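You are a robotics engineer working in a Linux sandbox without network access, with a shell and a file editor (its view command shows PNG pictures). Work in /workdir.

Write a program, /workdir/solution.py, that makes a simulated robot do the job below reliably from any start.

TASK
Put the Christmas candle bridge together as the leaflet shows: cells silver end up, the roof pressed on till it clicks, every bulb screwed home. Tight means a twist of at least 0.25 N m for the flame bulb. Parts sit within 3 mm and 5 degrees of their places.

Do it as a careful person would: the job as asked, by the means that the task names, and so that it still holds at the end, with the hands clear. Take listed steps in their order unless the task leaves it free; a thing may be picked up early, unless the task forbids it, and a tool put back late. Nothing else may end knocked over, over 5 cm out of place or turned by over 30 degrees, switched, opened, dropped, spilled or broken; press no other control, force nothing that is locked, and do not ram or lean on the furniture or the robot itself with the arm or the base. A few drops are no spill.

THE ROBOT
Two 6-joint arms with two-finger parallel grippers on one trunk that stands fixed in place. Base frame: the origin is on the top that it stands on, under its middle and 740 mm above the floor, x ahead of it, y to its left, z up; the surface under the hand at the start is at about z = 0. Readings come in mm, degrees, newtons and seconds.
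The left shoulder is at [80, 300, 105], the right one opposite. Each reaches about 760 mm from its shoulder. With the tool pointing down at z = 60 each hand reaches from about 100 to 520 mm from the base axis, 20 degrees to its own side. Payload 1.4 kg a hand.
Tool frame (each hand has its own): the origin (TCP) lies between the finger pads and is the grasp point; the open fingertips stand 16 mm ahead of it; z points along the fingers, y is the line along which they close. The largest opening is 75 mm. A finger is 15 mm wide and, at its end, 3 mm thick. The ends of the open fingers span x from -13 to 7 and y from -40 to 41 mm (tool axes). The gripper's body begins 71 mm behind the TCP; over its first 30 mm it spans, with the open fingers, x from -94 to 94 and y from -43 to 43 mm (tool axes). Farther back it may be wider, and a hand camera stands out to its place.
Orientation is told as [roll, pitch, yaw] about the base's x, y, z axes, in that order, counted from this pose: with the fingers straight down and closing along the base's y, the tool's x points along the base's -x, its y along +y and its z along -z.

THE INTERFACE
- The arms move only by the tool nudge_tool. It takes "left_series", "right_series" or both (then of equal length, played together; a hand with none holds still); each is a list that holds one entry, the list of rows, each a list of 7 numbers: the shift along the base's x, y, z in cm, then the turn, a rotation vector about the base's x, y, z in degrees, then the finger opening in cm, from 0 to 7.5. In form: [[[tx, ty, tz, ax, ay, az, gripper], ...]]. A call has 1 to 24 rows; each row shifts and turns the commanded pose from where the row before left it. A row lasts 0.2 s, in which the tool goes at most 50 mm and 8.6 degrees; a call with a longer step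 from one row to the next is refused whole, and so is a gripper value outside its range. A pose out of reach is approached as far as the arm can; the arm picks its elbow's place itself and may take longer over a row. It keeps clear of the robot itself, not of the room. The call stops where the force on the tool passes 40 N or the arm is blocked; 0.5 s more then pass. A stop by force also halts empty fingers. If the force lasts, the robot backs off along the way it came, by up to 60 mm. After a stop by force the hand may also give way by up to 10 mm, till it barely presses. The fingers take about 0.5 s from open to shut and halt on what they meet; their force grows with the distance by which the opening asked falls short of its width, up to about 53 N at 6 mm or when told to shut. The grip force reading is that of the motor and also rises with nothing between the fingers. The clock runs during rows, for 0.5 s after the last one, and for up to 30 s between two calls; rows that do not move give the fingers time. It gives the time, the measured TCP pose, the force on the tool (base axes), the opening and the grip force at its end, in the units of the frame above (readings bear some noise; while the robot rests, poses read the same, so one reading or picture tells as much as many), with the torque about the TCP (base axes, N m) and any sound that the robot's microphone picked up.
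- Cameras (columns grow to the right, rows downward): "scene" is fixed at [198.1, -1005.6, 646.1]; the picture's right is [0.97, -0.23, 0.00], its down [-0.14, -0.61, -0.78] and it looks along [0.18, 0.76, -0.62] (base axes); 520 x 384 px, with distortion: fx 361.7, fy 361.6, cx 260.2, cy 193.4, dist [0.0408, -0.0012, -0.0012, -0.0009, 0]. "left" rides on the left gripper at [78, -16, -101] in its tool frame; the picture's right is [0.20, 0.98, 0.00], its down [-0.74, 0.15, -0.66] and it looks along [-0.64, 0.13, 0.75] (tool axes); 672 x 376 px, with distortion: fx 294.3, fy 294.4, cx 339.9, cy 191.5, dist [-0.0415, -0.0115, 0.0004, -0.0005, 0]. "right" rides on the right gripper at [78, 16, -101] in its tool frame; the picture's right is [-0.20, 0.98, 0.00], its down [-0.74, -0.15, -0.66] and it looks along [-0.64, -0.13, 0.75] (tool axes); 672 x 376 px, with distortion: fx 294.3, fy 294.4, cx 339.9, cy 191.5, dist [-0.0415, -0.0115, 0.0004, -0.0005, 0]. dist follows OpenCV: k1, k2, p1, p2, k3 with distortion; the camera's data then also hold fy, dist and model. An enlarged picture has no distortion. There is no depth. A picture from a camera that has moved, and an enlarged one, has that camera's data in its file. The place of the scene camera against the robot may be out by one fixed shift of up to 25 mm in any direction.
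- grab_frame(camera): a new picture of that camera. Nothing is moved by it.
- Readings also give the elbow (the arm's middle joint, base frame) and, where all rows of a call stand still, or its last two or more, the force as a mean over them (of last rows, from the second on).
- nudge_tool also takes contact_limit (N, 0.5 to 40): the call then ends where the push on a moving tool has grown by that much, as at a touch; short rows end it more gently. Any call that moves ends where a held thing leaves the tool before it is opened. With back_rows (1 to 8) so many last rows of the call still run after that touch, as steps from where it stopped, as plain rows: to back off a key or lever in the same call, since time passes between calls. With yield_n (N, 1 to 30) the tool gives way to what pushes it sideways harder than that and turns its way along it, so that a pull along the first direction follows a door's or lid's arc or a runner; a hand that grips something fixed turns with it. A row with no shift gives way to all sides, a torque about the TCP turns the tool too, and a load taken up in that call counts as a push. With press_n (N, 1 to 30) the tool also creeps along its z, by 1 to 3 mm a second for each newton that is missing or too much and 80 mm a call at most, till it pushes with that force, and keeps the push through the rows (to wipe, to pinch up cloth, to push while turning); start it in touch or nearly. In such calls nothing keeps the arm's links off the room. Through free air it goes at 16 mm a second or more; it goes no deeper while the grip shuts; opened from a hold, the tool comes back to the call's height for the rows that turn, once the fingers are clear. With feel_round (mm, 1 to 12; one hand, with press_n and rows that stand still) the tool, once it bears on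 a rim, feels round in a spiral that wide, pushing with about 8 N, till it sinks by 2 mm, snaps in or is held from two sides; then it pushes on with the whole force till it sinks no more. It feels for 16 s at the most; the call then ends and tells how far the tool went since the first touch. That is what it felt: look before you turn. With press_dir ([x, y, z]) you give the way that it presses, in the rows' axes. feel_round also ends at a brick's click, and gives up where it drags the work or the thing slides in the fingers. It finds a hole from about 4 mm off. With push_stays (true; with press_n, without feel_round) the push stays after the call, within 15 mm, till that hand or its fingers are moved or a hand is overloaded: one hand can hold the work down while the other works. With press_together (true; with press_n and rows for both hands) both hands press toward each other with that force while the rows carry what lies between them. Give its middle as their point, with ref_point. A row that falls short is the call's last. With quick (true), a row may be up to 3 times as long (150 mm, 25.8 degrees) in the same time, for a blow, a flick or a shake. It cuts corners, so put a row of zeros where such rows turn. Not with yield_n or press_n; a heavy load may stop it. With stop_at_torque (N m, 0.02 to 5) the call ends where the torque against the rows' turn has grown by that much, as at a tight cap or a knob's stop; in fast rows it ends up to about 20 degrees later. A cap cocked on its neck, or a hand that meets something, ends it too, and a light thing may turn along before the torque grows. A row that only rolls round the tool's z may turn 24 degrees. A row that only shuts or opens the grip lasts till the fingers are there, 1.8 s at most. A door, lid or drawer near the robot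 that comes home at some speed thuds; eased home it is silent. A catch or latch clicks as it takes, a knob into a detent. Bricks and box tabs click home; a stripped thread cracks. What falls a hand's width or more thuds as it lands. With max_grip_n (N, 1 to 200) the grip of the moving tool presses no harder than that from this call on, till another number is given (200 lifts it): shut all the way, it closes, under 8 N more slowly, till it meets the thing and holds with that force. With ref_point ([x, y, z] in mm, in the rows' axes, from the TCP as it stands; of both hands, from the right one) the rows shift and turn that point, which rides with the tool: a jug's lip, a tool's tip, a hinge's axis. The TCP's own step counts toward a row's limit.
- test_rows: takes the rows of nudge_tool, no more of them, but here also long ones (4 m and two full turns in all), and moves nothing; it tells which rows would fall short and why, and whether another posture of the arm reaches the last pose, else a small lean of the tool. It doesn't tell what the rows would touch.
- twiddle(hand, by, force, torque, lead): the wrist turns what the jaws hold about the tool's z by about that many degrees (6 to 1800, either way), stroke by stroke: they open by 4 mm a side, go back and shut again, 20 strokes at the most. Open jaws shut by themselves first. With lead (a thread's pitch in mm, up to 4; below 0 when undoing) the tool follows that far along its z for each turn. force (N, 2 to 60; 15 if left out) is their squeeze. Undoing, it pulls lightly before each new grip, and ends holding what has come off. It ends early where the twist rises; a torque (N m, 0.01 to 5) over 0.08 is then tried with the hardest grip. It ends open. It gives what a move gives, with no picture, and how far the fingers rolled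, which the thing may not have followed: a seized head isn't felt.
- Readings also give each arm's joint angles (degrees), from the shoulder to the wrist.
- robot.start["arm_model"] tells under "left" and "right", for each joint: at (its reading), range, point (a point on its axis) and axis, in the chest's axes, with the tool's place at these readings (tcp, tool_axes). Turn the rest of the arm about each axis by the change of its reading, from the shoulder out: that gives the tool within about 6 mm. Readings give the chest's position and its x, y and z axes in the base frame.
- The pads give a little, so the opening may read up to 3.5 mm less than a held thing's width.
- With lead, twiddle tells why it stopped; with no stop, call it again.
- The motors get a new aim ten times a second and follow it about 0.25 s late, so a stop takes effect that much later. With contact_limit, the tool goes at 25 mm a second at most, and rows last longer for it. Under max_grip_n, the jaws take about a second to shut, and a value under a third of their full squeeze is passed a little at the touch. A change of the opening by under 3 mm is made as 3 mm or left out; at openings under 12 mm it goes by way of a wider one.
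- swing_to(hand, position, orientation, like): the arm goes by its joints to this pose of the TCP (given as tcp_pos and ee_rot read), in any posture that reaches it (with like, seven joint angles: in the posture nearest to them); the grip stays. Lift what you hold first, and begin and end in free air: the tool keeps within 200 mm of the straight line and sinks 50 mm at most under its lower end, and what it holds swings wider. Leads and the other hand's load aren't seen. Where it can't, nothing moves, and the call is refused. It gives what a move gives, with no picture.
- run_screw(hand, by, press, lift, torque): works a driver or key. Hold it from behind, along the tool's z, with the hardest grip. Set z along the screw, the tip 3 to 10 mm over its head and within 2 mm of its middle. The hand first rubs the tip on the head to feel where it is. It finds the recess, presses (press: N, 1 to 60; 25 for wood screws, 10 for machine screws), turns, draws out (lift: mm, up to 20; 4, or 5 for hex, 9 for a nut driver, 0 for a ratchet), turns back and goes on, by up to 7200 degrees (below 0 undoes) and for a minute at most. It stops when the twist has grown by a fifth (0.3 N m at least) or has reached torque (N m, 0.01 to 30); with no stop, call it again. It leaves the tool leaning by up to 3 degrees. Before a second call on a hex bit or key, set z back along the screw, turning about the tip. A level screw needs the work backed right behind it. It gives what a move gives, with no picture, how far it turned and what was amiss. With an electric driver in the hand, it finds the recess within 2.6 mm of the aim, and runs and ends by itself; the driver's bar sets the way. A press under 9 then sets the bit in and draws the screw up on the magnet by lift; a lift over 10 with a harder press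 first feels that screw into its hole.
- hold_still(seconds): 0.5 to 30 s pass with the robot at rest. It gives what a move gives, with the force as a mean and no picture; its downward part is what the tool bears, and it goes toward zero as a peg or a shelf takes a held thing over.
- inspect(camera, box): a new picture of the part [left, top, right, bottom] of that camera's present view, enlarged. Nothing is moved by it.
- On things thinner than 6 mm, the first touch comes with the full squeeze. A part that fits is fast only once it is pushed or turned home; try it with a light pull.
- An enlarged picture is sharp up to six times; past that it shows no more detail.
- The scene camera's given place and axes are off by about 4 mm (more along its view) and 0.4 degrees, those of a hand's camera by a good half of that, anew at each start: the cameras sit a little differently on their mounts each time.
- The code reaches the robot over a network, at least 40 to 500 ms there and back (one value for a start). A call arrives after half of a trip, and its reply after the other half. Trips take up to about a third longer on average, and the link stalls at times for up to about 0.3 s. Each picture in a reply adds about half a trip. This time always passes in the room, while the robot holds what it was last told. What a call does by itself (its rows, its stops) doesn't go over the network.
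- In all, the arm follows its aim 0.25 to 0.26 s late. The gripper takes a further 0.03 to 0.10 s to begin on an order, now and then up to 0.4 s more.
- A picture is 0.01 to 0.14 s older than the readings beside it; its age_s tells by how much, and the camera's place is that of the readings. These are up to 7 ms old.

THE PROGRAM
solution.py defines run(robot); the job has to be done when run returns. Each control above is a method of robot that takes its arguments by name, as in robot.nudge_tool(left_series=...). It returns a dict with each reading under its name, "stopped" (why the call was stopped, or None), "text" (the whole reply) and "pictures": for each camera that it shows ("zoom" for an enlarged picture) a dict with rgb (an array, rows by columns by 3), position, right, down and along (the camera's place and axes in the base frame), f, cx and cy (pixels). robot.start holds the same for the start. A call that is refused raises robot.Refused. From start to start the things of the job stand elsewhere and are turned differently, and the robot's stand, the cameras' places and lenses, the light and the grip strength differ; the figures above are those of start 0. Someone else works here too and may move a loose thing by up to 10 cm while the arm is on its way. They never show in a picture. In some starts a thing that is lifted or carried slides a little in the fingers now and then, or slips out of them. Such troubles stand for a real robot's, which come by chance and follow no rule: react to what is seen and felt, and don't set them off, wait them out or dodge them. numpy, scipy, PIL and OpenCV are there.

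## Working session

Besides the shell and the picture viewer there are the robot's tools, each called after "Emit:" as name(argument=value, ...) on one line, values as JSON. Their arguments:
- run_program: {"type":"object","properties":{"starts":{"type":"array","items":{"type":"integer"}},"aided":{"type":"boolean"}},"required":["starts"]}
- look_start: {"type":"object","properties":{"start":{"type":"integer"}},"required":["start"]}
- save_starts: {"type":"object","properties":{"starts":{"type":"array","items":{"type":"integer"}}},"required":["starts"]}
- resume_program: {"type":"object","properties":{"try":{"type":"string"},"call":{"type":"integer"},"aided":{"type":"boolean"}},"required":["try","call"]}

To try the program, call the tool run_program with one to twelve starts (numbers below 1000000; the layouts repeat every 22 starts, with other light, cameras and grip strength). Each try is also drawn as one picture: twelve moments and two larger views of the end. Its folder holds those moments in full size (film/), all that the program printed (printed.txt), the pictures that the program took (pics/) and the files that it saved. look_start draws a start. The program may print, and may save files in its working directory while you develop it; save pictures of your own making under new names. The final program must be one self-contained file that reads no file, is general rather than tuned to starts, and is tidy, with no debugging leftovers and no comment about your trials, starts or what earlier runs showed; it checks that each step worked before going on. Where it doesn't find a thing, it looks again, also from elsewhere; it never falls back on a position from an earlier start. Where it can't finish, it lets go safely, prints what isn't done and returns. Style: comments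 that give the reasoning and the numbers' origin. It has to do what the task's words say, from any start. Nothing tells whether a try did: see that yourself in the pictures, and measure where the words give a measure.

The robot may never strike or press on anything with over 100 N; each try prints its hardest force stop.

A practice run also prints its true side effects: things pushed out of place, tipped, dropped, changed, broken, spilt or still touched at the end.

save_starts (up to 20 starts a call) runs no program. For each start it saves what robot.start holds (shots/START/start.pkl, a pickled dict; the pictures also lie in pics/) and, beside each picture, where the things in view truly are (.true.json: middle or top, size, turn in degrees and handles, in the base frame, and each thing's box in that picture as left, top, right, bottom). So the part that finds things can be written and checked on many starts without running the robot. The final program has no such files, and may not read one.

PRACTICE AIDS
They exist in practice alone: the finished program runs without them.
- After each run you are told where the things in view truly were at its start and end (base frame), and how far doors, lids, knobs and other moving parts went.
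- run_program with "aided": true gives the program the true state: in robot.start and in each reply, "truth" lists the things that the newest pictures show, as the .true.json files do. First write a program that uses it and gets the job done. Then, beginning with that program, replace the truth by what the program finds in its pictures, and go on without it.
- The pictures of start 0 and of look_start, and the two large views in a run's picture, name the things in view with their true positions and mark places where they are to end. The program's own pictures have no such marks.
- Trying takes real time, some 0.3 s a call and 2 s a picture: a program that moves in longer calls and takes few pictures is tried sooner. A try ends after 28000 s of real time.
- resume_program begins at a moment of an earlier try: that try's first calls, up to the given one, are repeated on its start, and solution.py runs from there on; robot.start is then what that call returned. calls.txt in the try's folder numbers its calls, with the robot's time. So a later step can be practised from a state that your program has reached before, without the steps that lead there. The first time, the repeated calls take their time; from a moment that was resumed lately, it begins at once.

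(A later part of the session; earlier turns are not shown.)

Emit:
run_program(starts=[0,2,3,4,5,9,11,12], aided=true)

```text
start 0: the program ran to its end; ended at 4861 s after 2298 calls; force stops 0; side effects: none; picture: runs/025_start0/film.png
truly, at the start (base frame, mm): drip dish middle [259.0, 197.0, 6.0], turned 6.0 degrees; candle sleeve middle [231.0, 22.0, 31.0], turned -140.0 degrees; drip dish middle [602.0, 72.0, 6.0], turned -150.0 degrees; candle sleeve middle [349.0, 116.0, 31.0], turned 28.0 degrees; drip dish middle [277.0, 119.0, 6.0], turned -6.0 degrees; candle sleeve middle [289.0, 69.0, 31.0], turned 10.0 degrees; drip dish middle [178.0, -178.0, 6.0], turned 67.0 degrees; candle sleeve middle [210.0, 101.0, 31.0], turned 149.0 degrees; drip dish middle [484.0, -174.0, 6.0], turned -148.0 degrees; candle sleeve middle [218.0, -77.0, 31.0], turned -45.0 degrees; green cell middle [472.0, -322.0, 25.0], turned 45.0 degrees; green cell middle [200.0, -475.0, 25.0], turned -53.0 degrees; flame bulb middle [349.0, -586.0, 10.0], turned 82.0 degrees; flame bulb middle [312.0, -457.0, 10.0], turned -82.0 degrees; flame bulb middle [171.0, -389.0, 10.0], turned -153.0 degrees; flame bulb middle [220.0, -535.0, 10.0], turned -28.0 degrees
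truly, at the end (base frame, mm): drip dish middle [259.0, 197.0, 6.0], turned 6.0 degrees; candle sleeve middle [231.0, 22.0, 31.0], turned -140.0 degrees; drip dish middle [602.0, 72.0, 6.0], turned -150.0 degrees; candle sleeve middle [349.0, 116.0, 31.0], turned 28.0 degrees; drip dish middle [277.0, 119.0, 6.0], turned -6.0 degrees; candle sleeve middle [289.0, 69.0, 31.0], turned 10.0 degrees; drip dish middle [178.0, -178.0, 6.0], turned 67.0 degrees; candle sleeve middle [210.0, 101.0, 31.0], turned 149.0 degrees; drip dish middle [484.0, -174.0, 6.0], turned -148.0 degrees; candle sleeve middle [218.0, -77.0, 31.0], turned -45.0 degrees; green cell middle [339.0, -223.0, 43.0], turned -46.0 degrees; green cell middle [336.0, -285.0, 25.0], turned -2.0 degrees; flame bulb middle [349.0, -586.0, 10.0], turned 82.0 degrees; flame bulb middle [312.0, -457.0, 10.0], turned -82.0 degrees; flame bulb middle [171.0, -389.0, 10.0], turned -153.0 degrees; flame bulb middle [220.0, -535.0, 10.0], turned -28.0 degrees
cell 1: it does not sit in its place
cell 2: no cell can be reached
cell 2: no cell can be reached
cell 2: no cell can be reached
cell 2: no cell can be reached
cell 2: no cell can be reached
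cell 2: no cell can be reached
cell 2: no cell can be reached
cell 2: no cell can be reached
cell 2: no cell can be reached
cell 2: no cell can be reached
cell 2: no cell can be reached
cell 2: no cell can be reached
done 1 t 4860.8 cpu 273

start 2: the program ran to its end; ended at 1252 s after 990 calls; force stops 1, the hardest at 57 N; side effects: none; picture: runs/025_start2/film.png
truly, at the start (base frame, mm): drip dish middle [287.0, 371.0, 6.0], turned -163.0 degrees; candle sleeve middle [328.0, 340.0, 10.0], turned 55.0 degrees; drip dish middle [453.0, 471.0, 6.0], turned -10.0 degrees; candle sleeve middle [278.0, 430.0, 31.0], turned -17.0 degrees; drip dish middle [270.0, 239.0, 6.0], turned 39.0 degrees; candle sleeve middle [449.0, 378.0, 31.0], turned 68.0 degrees; drip dish middle [232.0, -13.0, 6.0], turned 107.0 degrees; candle sleeve middle [174.0, 466.0, 31.0], turned -6.0 degrees; drip dish middle [119.0, -74.0, 6.0], turned 53.0 degrees; candle sleeve middle [192.0, 313.0, 31.0], turned -11.0 degrees; green cell middle [285.0, 51.0, 25.0], turned 78.0 degrees; green cell middle [329.0, -492.0, 25.0], turned -5.0 degrees; flame bulb middle [269.0, -270.0, 10.0], turned -149.0 degrees; flame bulb middle [349.0, -396.0, 10.0], turned -1.0 degrees; flame bulb middle [411.0, -519.0, 10.0], turned -66.0 degrees; flame bulb middle [229.0, -248.0, 10.0], turned 7.0 degrees
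truly, at the end (base frame, mm): drip dish middle [411.0, -1.0, 94.0], turned 57.0 degrees; candle sleeve middle [410.0, -144.0, 74.0], turned -161.0 degrees; drip dish middle [411.0, 143.0, 46.0], turned -162.0 degrees; candle sleeve middle [410.0, -72.0, 98.0], turned 3.0 degrees; drip dish middle [410.0, 72.0, 70.0], turned 19.0 degrees; candle sleeve middle [410.0, 144.0, 74.0], turned -56.0 degrees; drip dish middle [410.0, -145.0, 46.0], turned 109.0 degrees; candle sleeve middle [410.0, 72.0, 98.0], turned -71.0 degrees; drip dish middle [411.0, -73.0, 70.0], turned -19.0 degrees; candle sleeve middle [410.0, 0.0, 122.0], turned -118.0 degrees; flame bulb middle [269.0, -270.0, 10.0], turned -149.0 degrees; flame bulb middle [349.0, -396.0, 10.0], turned -1.0 degrees; flame bulb middle [13.0, -143.0, 10.0], turned -74.0 degrees; flame bulb middle [229.0, -248.0, 10.0], turned 7.0 degrees; flame bulb middle [410.0, -144.0, 124.0], turned 91.0 degrees; cottage roof middle [340.0, 0.0, 67.0], turned 90.0 degrees
dish 4: the dish does not go in
bulb 1: the right hand does not get to its place
bulb 1: the right hand does not get to its place
bulb 5: the bridge is not where it was
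bulb 5: the right arm was stopped on its way: stopped in row 17 (right hand): the force on the tool passed its limit at 57 N (the readings are from after the stop); the commanded pose is now the measured one
bulb 5: out of reach
bulb 5: out of reach
bulb 5: out of reach
bulb 5: the bridge is not where it was
bulb 5: out of reach
bulb 5: out of reach
bulb 5: out of reach
bulb 5: the right arm was stopped on its way: out of reach
bulb 5: out of reach
bulb 5: out of reach
done 14 t 1251.8 cpu 58

start 3: the program ran to its end; ended at 2129 s after 1439 calls; force stops 0; side effects: none; picture: runs/025_start3/film.png
truly, at the start (base frame, mm): drip dish middle [551.0, 459.0, 6.0], turned 33.0 degrees; candle sleeve middle [314.0, 320.0, 31.0], turned 101.0 degrees; drip dish middle [523.0, 325.0, 6.0], turned -39.0 degrees; candle sleeve middle [278.0, 442.0, 31.0], turned -16.0 degrees; drip dish middle [213.0, 395.0, 6.0], turned 111.0 degrees; candle sleeve middle [452.0, 339.0, 31.0], turned 12.0 degrees; drip dish middle [113.0, 184.0, 6.0], turned -130.0 degrees; candle sleeve middle [269.0, 337.0, 31.0], turned -40.0 degrees; drip dish middle [260.0, 178.0, 6.0], turned 98.0 degrees; candle sleeve middle [339.0, 587.0, 31.0], turned -154.0 degrees; green cell middle [250.0, 129.0, 25.0], turned 110.0 degrees; green cell middle [323.0, -214.0, 25.0], turned -139.0 degrees; flame bulb middle [433.0, -127.0, 10.0], turned 118.0 degrees; flame bulb middle [443.0, -395.0, 10.0], turned 11.0 degrees; flame bulb middle [456.0, -319.0, 10.0], turned 125.0 degrees; flame bulb middle [290.0, -374.0, 10.0], turned 10.0 degrees
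truly, at the end (base frame, mm): drip dish middle [407.0, 29.0, 70.0], turned -17.0 degrees; candle sleeve middle [403.0, 244.0, 74.0], turned -5.0 degrees; drip dish middle [404.0, 173.0, 70.0], turned -118.0 degrees; candle sleeve middle [405.0, 173.0, 98.0], turned -177.0 degrees; drip dish middle [402.0, 244.0, 46.0], turned 63.0 degrees; candle sleeve middle [406.0, 100.0, 122.0], turned 4.0 degrees; drip dish middle [405.0, 100.0, 94.0], turned 139.0 degrees; candle sleeve middle [409.0, -44.0, 74.0], turned -158.0 degrees; drip dish middle [410.0, -44.0, 46.0], turned 94.0 degrees; candle sleeve middle [408.0, 29.0, 98.0], turned -143.0 degrees; flame bulb middle [433.0, -127.0, 10.0], turned 118.0 degrees; flame bulb middle [403.0, 244.0, 124.0], turned -76.0 degrees; flame bulb middle [456.0, -319.0, 10.0], turned 125.0 degrees; flame bulb middle [409.0, -44.0, 124.0], turned 82.0 degrees; flame bulb middle [279.0, 74.0, 10.0], turned 61.0 degrees; cottage roof middle [336.0, 99.0, 67.0], turned -89.0 degrees
dish 1: the right arm was stopped on its way: out of reach
dish 1: the dish is not where it was
dish 4: the left arm was stopped on its way: out of reach
dish 3: the left arm was stopped on its way: out of reach
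dish 3: the left arm was stopped on its way: out of reach
dish 3: the left arm was stopped on its way: out of reach
dish 3: the left arm was stopped on its way: out of reach
dish 3: the left arm was stopped on its way: out of reach
dish 3: the left arm was stopped on its way: out of reach
dish 3: the way is out of reach
bulb 1: the right hand does not get to its place
bulb 1: the right hand does not get to its place
bulb 1: the right hand does not get to its place
bulb 1: the right hand does not get to its place
bulb 1: the bridge is not where it was
bulb 1: the right hand does not get to its place
bulb 1: the right hand does not get to its place
bulb 5: the bridge is not where it was
bulb 5: the bridge is not where it was
bulb 5: out of reach
bulb 5: the bridge is not where it was
bulb 5: the bridge is not where it was
bulb 5: the bridge is not where it was
bulb 5: the bridge is not where it was
bulb 5: the left hand does not get to its place
bulb 2: the bridge is not where it was
bulb 2: the bridge is not where it was
bulb 2: out of reach
bulb 2: the bridge is not where it was
bulb 2: the bridge is not where it was
bulb 2: the left arm was stopped on its way: out of reach
bulb 2: out of reach
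bulb 2: the left arm was stopped on its way: it ended far from its aim
bulb 2: the left arm was stopped on its way: out of reach
bulb 2: out of reach
bulb 2: out of reach
bulb 2: out of reach
done 15 t 2129.4 cpu 100

start 4: the program ran to its end; ended at 2400 s after 1498 calls; force stops 1, the hardest at 48 N; side effects: none; picture: runs/025_start4/film.png
truly, at the start (base frame, mm): drip dish middle [298.0, 95.0, 6.0], turned -79.0 degrees; candle sleeve middle [85.0, 86.0, 18.0], turned 48.0 degrees; drip dish middle [116.0, 73.0, 6.0], turned -66.0 degrees; candle sleeve middle [269.0, -77.0, 31.0], turned 164.0 degrees; drip dish middle [532.0, 161.0, 6.0], turned -167.0 degrees; candle sleeve middle [303.0, 25.0, 31.0], turned 104.0 degrees; drip dish middle [250.0, -255.0, 6.0], turned -18.0 degrees; candle sleeve middle [211.0, 85.0, 31.0], turned 180.0 degrees; drip dish middle [195.0, -135.0, 6.0], turned 73.0 degrees; candle sleeve middle [192.0, 9.0, 31.0], turned 84.0 degrees; green cell middle [194.0, -290.0, 25.0], turned 64.0 degrees; green cell middle [292.0, -593.0, 25.0], turned -108.0 degrees; flame bulb middle [463.0, -661.0, 10.0], turned 12.0 degrees; flame bulb middle [482.0, -471.0, 10.0], turned -117.0 degrees; flame bulb middle [178.0, -604.0, 10.0], turned 79.0 degrees; flame bulb middle [347.0, -538.0, 10.0], turned -114.0 degrees
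truly, at the end (base frame, mm): drip dish middle [411.0, -444.0, 46.0], turned -147.0 degrees; candle sleeve middle [412.0, -300.0, 122.0], turned -123.0 degrees; drip dish middle [412.0, -301.0, 94.0], turned 133.0 degrees; candle sleeve middle [412.0, -444.0, 74.0], turned 138.0 degrees; drip dish middle [412.0, -228.0, 70.0], turned 97.0 degrees; candle sleeve middle [411.0, -156.0, 74.0], turned 94.0 degrees; drip dish middle [411.0, -372.0, 70.0], turned 167.0 degrees; candle sleeve middle [412.0, -372.0, 98.0], turned 149.0 degrees; drip dish middle [411.0, -157.0, 46.0], turned 43.0 degrees; candle sleeve middle [412.0, -228.0, 98.0], turned 62.0 degrees; flame bulb middle [411.0, -372.0, 148.0], turned 41.0 degrees; flame bulb middle [411.0, -156.0, 124.0], turned -49.0 degrees; flame bulb middle [412.0, -444.0, 124.0], turned 29.0 degrees; flame bulb middle [411.0, -228.0, 148.0], turned 59.0 degrees; flame bulb middle [411.0, -300.0, 172.0], turned -125.0 degrees; cottage roof middle [341.0, -300.0, 67.0], turned 90.0 degrees
dish 4: the dish is not where it was
dish 4: the right hand does not get to its place
bulb 1: the bridge is not where it was
bulb 1: the right hand was stopped: stopped in row 3 (right hand): the force on the tool passed its limit at 48 N (the readings are from after the stop); the commanded pose is now the measured one
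bulb 1: the right hand does not get to its place
bulb 1: the right hand does not get to its place
bulb 1: the right hand does not get to its place
bulb 1: the right hand does not get to its place
bulb 5: the bridge is not where it was
bulb 5: the bridge is not where it was
bulb 5: the right hand does not get to its place
bulb 5: the right hand does not get to its place
bulb 5: the right hand does not get to its place
bulb 2: the right hand does not get to its place
bulb 4: the bridge is not where it was
bulb 3: the bridge is not where it was
bulb 3: the bridge is not where it was
bulb 3: the right hand does not get to its place
bulb 3: the right hand does not get to its place
done 18 t 2399.5 cpu 104

start 5: the program ran to its end; ended at 1562 s after 1015 calls; force stops 1, the hardest at 60 N; side effects: none; picture: runs/025_start5/film.png
truly, at the start (base frame, mm): drip dish middle [299.0, 280.0, 6.0], turned -161.0 degrees; candle sleeve middle [565.0, 71.0, 31.0], turned -169.0 degrees; drip dish middle [76.0, 112.0, 6.0], turned -167.0 degrees; drip dish middle [465.0, 284.0, 6.0], turned -132.0 degrees; candle sleeve middle [375.0, 37.0, 43.0], turned -52.0 degrees; drip dish middle [570.0, 40.0, 6.0], turned -117.0 degrees; candle sleeve middle [375.0, 316.0, 31.0], turned 56.0 degrees; drip dish middle [223.0, 56.0, 6.0], turned -65.0 degrees; candle sleeve middle [229.0, 114.0, 31.0], turned 30.0 degrees; green cell middle [128.0, -111.0, 25.0], turned -48.0 degrees; green cell middle [246.0, -271.0, 25.0], turned -98.0 degrees; flame bulb middle [182.0, -379.0, 10.0], turned 45.0 degrees; flame bulb middle [377.0, -682.0, 10.0], turned -23.0 degrees; flame bulb middle [388.0, -741.0, 10.0], turned -162.0 degrees; flame bulb middle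 [319.0, -449.0, 10.0], turned 155.0 degrees; flame bulb middle [458.0, -700.0, 10.0], turned -51.0 degrees
truly, at the end (base frame, mm): drip dish middle [411.0, -207.0, 94.0], turned -138.0 degrees; candle sleeve middle [411.0, -207.0, 122.0], turned 125.0 degrees; drip dish middle [412.0, -62.0, 46.0], turned 117.0 degrees; candle sleeve middle [410.0, -278.0, 98.0], turned -121.0 degrees; drip dish middle [412.0, -135.0, 70.0], turned -165.0 degrees; candle sleeve middle [409.0, -351.0, 74.0], turned -124.0 degrees; drip dish middle [411.0, -279.0, 70.0], turned -117.0 degrees; candle sleeve middle [412.0, -135.0, 98.0], turned -49.0 degrees; drip dish middle [410.0, -351.0, 46.0], turned 145.0 degrees; candle sleeve middle [412.0, -63.0, 74.0], turned 9.0 degrees; flame bulb middle [409.0, -351.0, 124.0], turned 39.0 degrees; flame bulb middle [377.0, -682.0, 10.0], turned -23.0 degrees; flame bulb middle [388.0, -741.0, 10.0], turned -162.0 degrees; flame bulb middle [412.0, -63.0, 124.0], turned 168.0 degrees; flame bulb middle [125.0, 116.0, 10.0], turned -162.0 degrees; cottage roof middle [341.0, -206.0, 67.0], turned -90.0 degrees
dish 2: the right hand was stopped: it ended far from its aim
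dish 4: the way is out of reach
sleeve 3: the way is out of reach
bulb 1: the bulb is not where it was
bulb 1: the bridge is not where it was
bulb 1: the bridge is not where it was
bulb 5: the bridge is not where it was
bulb 5: out of reach
bulb 5: out of reach
bulb 5: out of reach
bulb 5: the right hand was stopped: stopped in row 4 (right hand): the force on the tool passed its limit at 60 N (the readings are from after the stop); the commanded pose is now the measured one
bulb 5: out of reach
bulb 5: the bridge is not where it was
bulb 5: the right hand does not get to its place
bulb 5: the right hand does not get to its place
bulb 5: the right hand does not get to its place
bulb 5: the right hand does not get to its place
bulb 5: the right hand does not get to its place
done 14 t 1562.3 cpu 70

start 9: the program ran to its end; ended at 2707 s after 1639 calls; force stops 2, the hardest at 46 N; side effects: none; picture: runs/025_start9/film.png
truly, at the start (base frame, mm): drip dish middle [228.0, 145.0, 6.0], turned -114.0 degrees; candle sleeve middle [259.0, -148.0, 31.0], turned 33.0 degrees; drip dish middle [591.0, -10.0, 6.0], turned 115.0 degrees; candle sleeve middle [451.0, 122.0, 10.0], turned 93.0 degrees; drip dish middle [493.0, 167.0, 6.0], turned -149.0 degrees; candle sleeve middle [468.0, 65.0, 31.0], turned -85.0 degrees; drip dish middle [214.0, -332.0, 6.0], turned 167.0 degrees; candle sleeve middle [259.0, -214.0, 31.0], turned -180.0 degrees; drip dish middle [234.0, -18.0, 6.0], turned 133.0 degrees; candle sleeve middle [257.0, 81.0, 31.0], turned -23.0 degrees; green cell middle [182.0, -246.0, 25.0], turned -50.0 degrees; green cell middle [207.0, -413.0, 25.0], turned -139.0 degrees; flame bulb middle [195.0, -598.0, 10.0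], turned 159.0 degrees; flame bulb middle [203.0, -539.0, 10.0], turned 104.0 degrees; flame bulb middle [286.0, -365.0, 10.0], turned 80.0 degrees; flame bulb middle [487.0, -693.0, 10.0], turned -66.0 degrees
truly, at the end (base frame, mm): drip dish middle [411.0, -443.0, 46.0], turned 109.0 degrees; candle sleeve middle [411.0, -371.0, 98.0], turned -18.0 degrees; drip dish middle [412.0, -227.0, 70.0], turned 16.0 degrees; candle sleeve middle [413.0, -299.0, 122.0], turned 104.0 degrees; drip dish middle [412.0, -300.0, 94.0], turned -69.0 degrees; candle sleeve middle [413.0, -156.0, 74.0], turned -143.0 degrees; drip dish middle [412.0, -156.0, 46.0], turned -26.0 degrees; candle sleeve middle [411.0, -443.0, 74.0], turned -117.0 degrees; drip dish middle [412.0, -371.0, 70.0], turned -16.0 degrees; candle sleeve middle [412.0, -228.0, 98.0], turned -80.0 degrees; flame bulb middle [411.0, -443.0, 124.0], turned 60.0 degrees; flame bulb middle [412.0, -371.0, 148.0], turned 50.0 degrees; flame bulb middle [412.0, -227.0, 148.0], turned -47.0 degrees; flame bulb middle [412.0, -155.0, 124.0], turned -121.0 degrees; flame bulb middle [261.0, -296.0, 10.0], turned -35.0 degrees; cottage roof middle [342.0, -299.0, 67.0], turned 90.0 degrees
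dish 4: the dish does not go in
bulb 1: the right hand was stopped: it ended far from its aim
bulb 1: the bulb is not where it was
bulb 1: the bridge is not where it was
bulb 1: the right hand was stopped: stopped in row 4 (right hand): the force on the tool passed its limit at 46 N (the readings are from after the stop); the commanded pose is now the measured one
bulb 1: out of reach
bulb 1: the right hand was stopped: stopped in row 5 (right hand): the force on the tool passed its limit at 42 N (the readings are from after the stop); the commanded pose is now the measured one
bulb 1: out of reach
bulb 1: the bridge is not where it was
bulb 1: the right hand does not get to its place
bulb 5: the right hand does not get to its place
bulb 5: the right hand does not get to its place
bulb 2: the right hand does not get to its place
bulb 2: the right hand does not get to its place
bulb 2: the right hand does not get to its place
bulb 2: the right hand does not get to its place
bulb 2: the right hand does not get to its place
bulb 2: the right hand does not get to its place
bulb 4: out of reach
bulb 4: the right hand does not get to its place
bulb 4: the right hand does not get to its place
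bulb 4: the right hand does not get to its place
bulb 4: the right hand does not get to its place
bulb 4: the right hand does not get to its place
bulb 4: the right hand does not get to its place
bulb 4: the right hand does not get to its place
bulb 4: the right hand does not get to its place
bulb 3: the bridge is not where it was
bulb 3: the bridge is not where it was
bulb 3: the bridge is not where it was
bulb 3: the bulb is not where it was
bulb 3: the bridge is not where it was
bulb 3: the bridge is not where it was
bulb 3: out of reach
bulb 3: out of reach
bulb 3: out of reach
bulb 3: the bridge is not where it was
bulb 3: the right hand was stopped: stopped in row 5 (right hand): the arm was blocked (hand on something outside); the commanded pose is now the measured one
bulb 3: the bridge is not where it was
done 17 t 2706.4 cpu 124

start 11: the program ran to its end; ended at 2627 s after 1714 calls; force stops 0; side effects: none; picture: runs/025_start11/film.png
truly, at the start (base frame, mm): drip dish middle [343.0, 276.0, 6.0], turned -79.0 degrees; candle sleeve middle [378.0, -64.0, 43.0], turned 112.0 degrees; drip dish middle [284.0, 147.0, 6.0], turned 67.0 degrees; candle sleeve middle [486.0, -186.0, 31.0], turned -71.0 degrees; drip dish middle [251.0, -122.0, 6.0], turned 66.0 degrees; candle sleeve middle [436.0, 2.0, 31.0], turned 140.0 degrees; drip dish middle [183.0, -42.0, 6.0], turned 158.0 degrees; candle sleeve middle [265.0, 77.0, 43.0], turned -100.0 degrees; drip dish middle [261.0, 61.0, 6.0], turned 123.0 degrees; candle sleeve middle [276.0, -63.0, 31.0], turned 27.0 degrees; green cell middle [167.0, -306.0, 25.0], turned -30.0 degrees; green cell middle [255.0, -785.0, 25.0], turned 177.0 degrees; flame bulb middle [347.0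, -687.0, 10.0], turned 155.0 degrees; flame bulb middle [435.0, -547.0, 10.0], turned 133.0 degrees; flame bulb middle [264.0, -720.0, 10.0], turned 9.0 degrees; flame bulb middle [263.0, -606.0, 10.0], turned 112.0 degrees
truly, at the end (base frame, mm): candle sleeve middle [412.0, -299.0, 122.0], turned 111.0 degrees; drip dish middle [411.0, -156.0, 46.0], turned 86.0 degrees; candle sleeve middle [412.0, -371.0, 98.0], turned 127.0 degrees; drip dish middle [412.0, -371.0, 70.0], turned -72.0 degrees; candle sleeve middle [412.0, -155.0, 74.0], turned -171.0 degrees; drip dish middle [412.0, -443.0, 46.0], turned -2.0 degrees; candle sleeve middle [411.0, -227.0, 98.0], turned -151.0 degrees; drip dish middle [411.0, -299.0, 94.0], turned -3.0 degrees; candle sleeve middle [412.0, -443.0, 74.0], turned 60.0 degrees; green cell middle [342.0, -315.0, 43.0], turned -102.0 degrees; flame bulb middle [412.0, -371.0, 148.0], turned 22.0 degrees; flame bulb middle [412.0, -443.0, 124.0], turned 48.0 degrees; flame bulb middle [196.0, -167.0, 10.0], turned 43.0 degrees; cell holder middle [255.0, -480.0, 11.0], turned -90.0 degrees; bulb holder middle [383.0, -637.0, 9.0], turned -76.0 degrees; bridge base middle [377.0, -299.0, 77.0], turned -90.0 degrees
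dish 4: the right hand does not get to its place
bulb 1: the bridge is not where it was
bulb 5: the right hand does not get to its place
bulb 2: the bridge is not where it was
bulb 2: out of reach
bulb 2: out of reach
bulb 2: out of reach
bulb 2: out of reach
bulb 4: the bridge is not where it was
bulb 4: the right hand does not get to its place
bulb 3: the bridge is not where it was
bulb 3: the bridge is not where it was
bulb 3: the bridge is not where it was
bulb 3: the way down to the bulb is not free
bulb 3: the bulb is not where it was
bulb 3: the bulb is not where it was
bulb 3: the right hand does not get to its place
bulb 3: the right arm was stopped on its way: it ended far from its aim
bulb 3: the bulb is not where it was
bulb 3: the bridge is not where it was
bulb 3: the bridge is not where it was
bulb 3: the bridge is not where it was
done 17 t 2626.9 cpu 138

start 12: the program ran to its end; ended at 5888 s after 2612 calls; force stops 0; side effects: none; picture: runs/025_start12/film.png
truly, at the start (base frame, mm): drip dish middle [499.0, 310.0, 6.0], turned -133.0 degrees; candle sleeve middle [332.0, 181.0, 31.0], turned -169.0 degrees; drip dish middle [158.0, 64.0, 6.0], turned 21.0 degrees; candle sleeve middle [320.0, 400.0, 31.0], turned -101.0 degrees; drip dish middle [255.0, 61.0, 6.0], turned -110.0 degrees; candle sleeve middle [228.0, 293.0, 31.0], turned -63.0 degrees; drip dish middle [82.0, 169.0, 6.0], turned -144.0 degrees; candle sleeve middle [327.0, 355.0, 10.0], turned 90.0 degrees; drip dish middle [209.0, -119.0, 6.0], turned 167.0 degrees; candle sleeve middle [370.0, 245.0, 43.0], turned -37.0 degrees; green cell middle [189.0, -312.0, 25.0], turned -136.0 degrees; flame bulb middle [338.0, -611.0, 10.0], turned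 -89.0 degrees; flame bulb middle [433.0, -611.0, 10.0], turned 155.0 degrees; flame bulb middle [483.0, -409.0, 10.0], turned 142.0 degrees; flame bulb middle [340.0, -359.0, 10.0], turned 55.0 degrees; flame bulb middle [480.0, -459.0, 10.0], turned 180.0 degrees
truly, at the end (base frame, mm): drip dish middle [499.0, 310.0, 6.0], turned -133.0 degrees; candle sleeve middle [332.0, 181.0, 31.0], turned -169.0 degrees; drip dish middle [158.0, 64.0, 6.0], turned 21.0 degrees; candle sleeve middle [320.0, 400.0, 31.0], turned -101.0 degrees; drip dish middle [255.0, 61.0, 6.0], turned -110.0 degrees; candle sleeve middle [228.0, 293.0, 31.0], turned -63.0 degrees; drip dish middle [82.0, 169.0, 6.0], turned -144.0 degrees; candle sleeve middle [327.0, 355.0, 10.0], turned 90.0 degrees; drip dish middle [209.0, -119.0, 6.0], turned 167.0 degrees; candle sleeve middle [370.0, 245.0, 43.0], turned -37.0 degrees; green cell middle [372.0, -95.0, 25.0], turned -1.0 degrees; green cell middle [339.0, -117.0, 43.0], turned -7.0 degrees; flame bulb middle [338.0, -611.0, 10.0], turned -89.0 degrees; flame bulb middle [433.0, -611.0, 10.0], turned 155.0 degrees; flame bulb middle [340.0, -359.0, 10.0], turned 55.0 degrees; cottage roof middle [240.0, -387.0, 21.0], turned 97.0 degrees
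cell 1: it does not sit in its place
cell 1: the right hand was stopped: it ended far from its aim
cell 1: the right arm was stopped on its way: it ended far from its aim
cell 2: no cell can be reached
cell 2: no cell can be reached
cell 2: no cell can be reached
cell 2: no cell can be reached
cell 2: no cell can be reached
cell 2: no cell can be reached
cell 2: no cell can be reached
cell 2: no cell can be reached
cell 2: no cell can be reached
cell 2: no cell can be reached
cell 2: no cell can be reached
cell 2: no cell can be reached
done 1 t 5887.4 cpu 293
```

```bash
cd /workdir; for s in 0 12; do echo "#### $s"; sed -n 1,200p runs/025_start$s/dev.txt | grep -v "swing\|checkpoint" | awk '/== cell 2/{exit} {print}' | cut -c1-170 | head -42; done
```

```text
#### 0
[39] search () {}
[48] searched cell:2 roof:1 dish:5 sleeve:5 bulb:5 bulb strip:1 peg strip:1 cell block:1
[48] == cell 1
[48] choose cell 1 2 cost 0.7 
[48] take cell right [200.0, -477.0, -0.0] tilt 0 lean 5 w 14
[57]   taken [-0.7, -0.5, -1.4, 0.6, 0.3, -0.2] 80/94 F[0.3, 1.1, -0.8] M[0.02, 0.0, -0.01] gap 12.9 gf 24.4  
[57] thread cell 1 lean 5
[60]   SLID [-1.0, -0.3, 2.7, -0.2, -0.1, 0.0]
[60]   sight [0.0, -1.5, 7.6] tilt [0.0, 0.2] 76/88 268/291 
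[62]   sight [1.7, -0.2, 2.6] tilt [0.3, -0.3] 79/87 235/284 
[64]   sight [1.7, -0.4, 2.8] tilt [0.3, -0.2] 62/86 250/286 
[66]   sight [0.2, 0.5, 3.2] tilt [0.1, -0.3] 73/83 247/289 
[70]   sight [-1.2, 0.8, -3.1] tilt [1.6, -0.1] 52/66 225/272 
[71]   press 8 (16,) 0.2 [-1.3, 1.4, -3.2] tilt [1.7, -0.2] F[-0.9, -1.4, 10.0] M[-0.03, -0.03, 0.03] gap 12.9 gf 23.9  
[72]   sight [-1.1, 1.1, -3.1] tilt [1.7, -0.2] 45/59 229/273 
[73]   press 8 (16,) -0.1 [-1.3, 1.6, -3.1] tilt [1.7, -0.3] F[-1.6, -1.1, 7.7] M[-0.04, -0.02, 0.01] gap 12.9 gf 23.7  
[74]   sight [-1.1, 1.4, -3.0] tilt [1.7, -0.4] 38/59 234/271 
[76]   press 14 (11,) 0.5 [-2.3, 2.5, -3.5] tilt [1.7, -0.5] F[0.6, -0.8, 14.6] M[-0.05, -0.04, 0.0] gap 12.6 gf 31.5  
[77]   sight [-1.0, 1.9, -3.0] tilt [1.5, -0.7] 53/62 229/267 
[79]   press 20 (9,) 0.1 [-1.4, 2.4, -3.5] tilt [1.4, -0.9] F[0.1, -2.4, 20.4] M[-0.07, -0.02, 0.0] gap 12.2 gf 53.4  
[80]   sight [-0.8, 2.4, -3.3] tilt [1.2, -1.0] 51/60 233/267 
[82]   press 25 (8,) 2.8 [-2.6, 2.8, -6.0] tilt [1.6, -1.1] F[-0.4, -1.6, 23.2] M[-0.1, -0.06, 0.0] gap 12.2 gf 53.2  
[83]   sight [-0.6, 2.1, -5.6] tilt [1.4, -1.3] 47/50 167/263 
[85]   press 30 (7,) 2.5 [-1.4, 2.8, -8.0] tilt [1.4, -1.5] F[-1.2, -2.9, 30.7] M[-0.09, -0.09, -0.04] gap 12.2 gf 52.3  
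[86]   sight [-0.2, 1.6, -7.7] tilt [1.4, -1.5] 46/46 212/269 
[87]   press 2  -6.6 [3.0, 2.8, -1.2] tilt [1.3, -1.5] F[-2.2, -1.1, 0.5] M[0.02, -0.02, 0.02] gap 12.2 gf 53.5  
[89]   astray [0.3, 0.0, 5.8, -0.0, -0.2, -0.0] F[-2.4, -1.4, -1.0] M[0.01, -0.02, -0.01] gap 22.4 gf 0.1  
[92]   examine cell 1 32/81 343/343 NONE bridge [0.1, 0.7, 0.0]
[93]   examine cell 1 28/79 358/359 NONE bridge [0.1, 0.7, -0.0]
[96]   examine cell 1 14/66 261/306 NONE bridge [0.1, 0.7, 0.0]
[99]   examine cell 1 13/59 277/314 NONE bridge [0.0, 0.6, -0.0]
[99] TROUBLE it does not sit in its place ['<module>', 'run', 'achieve', 'attempt']
[100] search (array([ 254.61537113, -120.73145307,  242.58897061]),) {'least': 1}
[187] searched cell:1 roof:1 dish:5 sleeve:5 bulb:5 bulb strip:1 peg strip:1 cell block:1
[187] == cell 1
[187] choose cell 1 1 cost 0.7 
[187] take cell right [471.0, -331.0, 0.0] tilt 0 lean 5 w 14
[196]   taken [-0.1, -0.3, -0.8, 0.3, 0.4, 0.0] 90/97 F[-2.2, 0.8, -1.6] M[0.01, -0.03, -0.04] gap 12.9 gf 24.5  
[196] thread cell 1 lean 5
[199]   sight [-1.4, 0.3, 8.4] tilt [0.3, -0.0] 79/92 259/291 
[201]   sight [2.1, 0.8, 3.2] tilt [-1.1, -0.4] 63/84 262/296 
[203]   sight [1.0, 0.1, 3.4] tilt [-1.2, -0.3] 63/89 245/293 
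#### 12
[38] search () {}
[45] searched cell:2 roof:1 dish:5 sleeve:5 bulb:5 bulb strip:1 peg strip:1 cell block:1
[45] == cell 1
[45] choose cell 1 2 cost 1.0 
[45] take cell right [248.0, -202.0, -0.0] tilt 0 lean 5 w 14
[57]   taken [-0.4, -0.4, -0.8, 0.2, 0.3, -0.3] 67/96 F[1.3, -0.2, -0.9] M[-0.01, -0.05, 0.01] gap 12.7 gf 23.6  
[57] thread cell 1 lean 5
[60]   sight [0.8, 0.6, 9.6] tilt [0.1, -0.0] 75/89 270/328 
[64]   sight [1.0, -0.1, 3.8] tilt [0.7, 0.9] 74/91 242/325 
[66]   sight [1.0, -0.0, 3.6] tilt [0.8, 0.8] 71/90 234/327 
[68]   sight [0.8, -0.2, 3.4] tilt [0.8, 0.9] 65/88 230/327 
[70]   sight [0.7, 0.8, 1.4] tilt [1.1, 1.5] 74/87 244/327 
[72]   sight [0.3, 0.7, 1.0] tilt [1.1, 1.6] 60/86 249/328 
[76]   sight [-0.8, -0.6, -2.9] tilt [1.7, 2.2] 53/59 242/321 
[77]   press 8 (16,) 0.0 [-0.5, -0.8, -2.5] tilt [1.6, 2.3] F[0.2, 0.9, 8.8] M[-0.01, 0.03, -0.07] gap 12.7 gf 23.1  
[78]   sight [-0.8, -0.8, -2.9] tilt [1.7, 2.4] 53/59 247/325 
[79]   press 8 (16,) 0.0 [-0.4, -1.0, -2.5] tilt [1.6, 2.5] F[0.3, 1.7, 8.1] M[0.03, 0.03, -0.03] gap 12.7 gf 22.7  
[80]   sight [-0.7, -0.9, -3.0] tilt [1.7, 2.5] 49/57 258/326 
[82]   press 14 (11,) 0.6 [-0.6, -2.3, -3.2] tilt [1.4, 2.7] F[-2.7, 0.1, 12.3] M[0.06, 0.03, -0.01] gap 12.7 gf 29.3  
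[83]   sight [-0.6, -1.1, -3.1] tilt [1.6, 2.7] 50/57 241/325 
[85]   press 20 (9,) 1.0 [0.1, -1.4, -3.9] tilt [1.5, 2.9] F[-0.5, 1.9, 20.6] M[0.05, 0.02, -0.02] gap 12.7 gf 35.5  
[86]   sight [-0.4, -1.1, -4.0] tilt [1.6, 3.2] 40/46 251/336 
[88]   press 25 (8,) 1.9 [-2.0, -2.8, -5.6] tilt [1.7, 3.4] F[-0.3, 2.2, 25.7] M[0.02, 0.04, -0.01] gap 12.4 gf 59.3  
[89]   sight [0.1, -1.3, -5.0] tilt [1.6, 3.6] 43/50 226/337 
[91]   press 30 (7,) 2.7 [-0.3, -2.2, -7.9] tilt [1.6, 3.7] F[-0.9, 2.6, 27.8] M[0.08, 0.02, -0.03] gap 12.4 gf 59.0  
[92]   sight [0.9, -0.4, -7.4] tilt [1.5, 3.5] 52/55 203/335 
[93]   press 2  -6.2 [3.5, 1.4, -1.1] tilt [1.6, 3.6] F[-4.0, -1.5, -0.2] M[0.01, 0.02, -0.04] gap 12.4 gf 58.4  
[95]   astray [-0.6, 0.4, 5.3, 0.1, 0.2, 0.1] F[-2.4, -2.1, -1.1] M[0.0, -0.04, -0.05] gap 22.4 gf 0.1  
[96]   examine cell 1 39/103 228/353 NONE bridge [-1.0, -4.5, -0.0]
[97]   examine cell 1 46/104 234/366 NONE bridge [-1.0, -4.5, -0.0]
[100]   examine cell 1 18/64 191/289 NONE bridge [0.2, -3.1, -0.1]
[103]   examine cell 1 22/78 144/199 NONE bridge [0.2, -2.1, -0.0]
[103] TROUBLE it does not sit in its place ['<module>', 'run', 'achieve', 'attempt']
[104] search (array([ 411.94953319, -218.32707879,  180.05974871]),) {'least': 1}
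[196] searched cell:1 roof:1 dish:5 sleeve:5 bulb:5 bulb strip:1 peg strip:1 cell block:1
[196] == cell 1
[196] choose cell 1 1 cost 1.0 
[196] take cell right [189.0, -310.0, 0.0] tilt 0 lean 5 w 14
[206]   SLID [-2.0, -0.8, 3.0, 0.3, 1.4, -0.0]
[206]   taken [-2.8, -0.8, 2.3, 0.3, 0.3, 0.2] 90/95 F[1.0, -0.3, -2.2] M[0.02, -0.05, -0.02] gap 13.0 gf 23.2  
[206] thread cell 1 lean 5
[209]   sight [1.4, -0.1, 11.4] tilt [0.2, 0.3] 70/85 254/325 
```

```bash
cd /workdir && python3 tools.py /tmp/sheet.png 3 0.7 runs/025_start0/d00{57_held,60_sight,66_sight,70_sight,86_sight,92_done}.jpg runs/025_start12/d00{72_sight,76_sight,96_done}.jpg; sed -n 1,200p runs/025_start0/dev.txt | grep swing | head -4 | cut -c1-150;  sed -n 1,200p runs/025_start12/dev.txt | grep swing | head -4 | cut -c1-150
```

```text
[67]   swing [-0.8, 1.6, -1.5] tilt [1.1, -0.2] F[-2.2, -0.8, -1.2] M[-0.02, 0.01, 0.06] gap 12.9 gf 24.3  
[68]   swing [-1.1, 1.6, -2.4] tilt [1.4, -0.1] F[-2.5, -1.4, 2.9] M[-0.03, -0.02, 0.03] gap 12.9 gf 23.3  
[69]   swing [-1.5, 1.5, -3.0] tilt [1.7, -0.1] F[-1.7, -1.4, 11.0] M[-0.05, -0.03, 0.08] gap 12.9 gf 23.8  
[204]   swing [-0.0, -0.1, -2.1] tilt [-0.1, -0.1] F[-0.1, -1.4, 0.1] M[0.02, 0.04, 0.0] gap 12.6 gf 24.2  
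[73]   swing [-0.7, -0.1, -0.1] tilt [1.3, 1.8] F[-2.5, -2.1, -1.3] M[0.0, 0.0, -0.05] gap 12.7 gf 23.4  
[74]   swing [-1.1, -0.4, -1.9] tilt [1.6, 2.0] F[-1.6, -1.2, 1.6] M[-0.01, -0.02, -0.03] gap 12.7 gf 23.3  
[75]   swing [-1.2, -0.6, -2.4] tilt [1.6, 2.1] F[0.4, 0.8, 7.8] M[0.04, 0.05, 0.0] gap 12.7 gf 23.5  
[452]   swing [1.6, 0.3, 0.1] tilt [0.0, 0.7] F[-0.8, -0.9, -1.3] M[-0.03, -0.01, 0.0] gap 13.0 gf 22.9  
```

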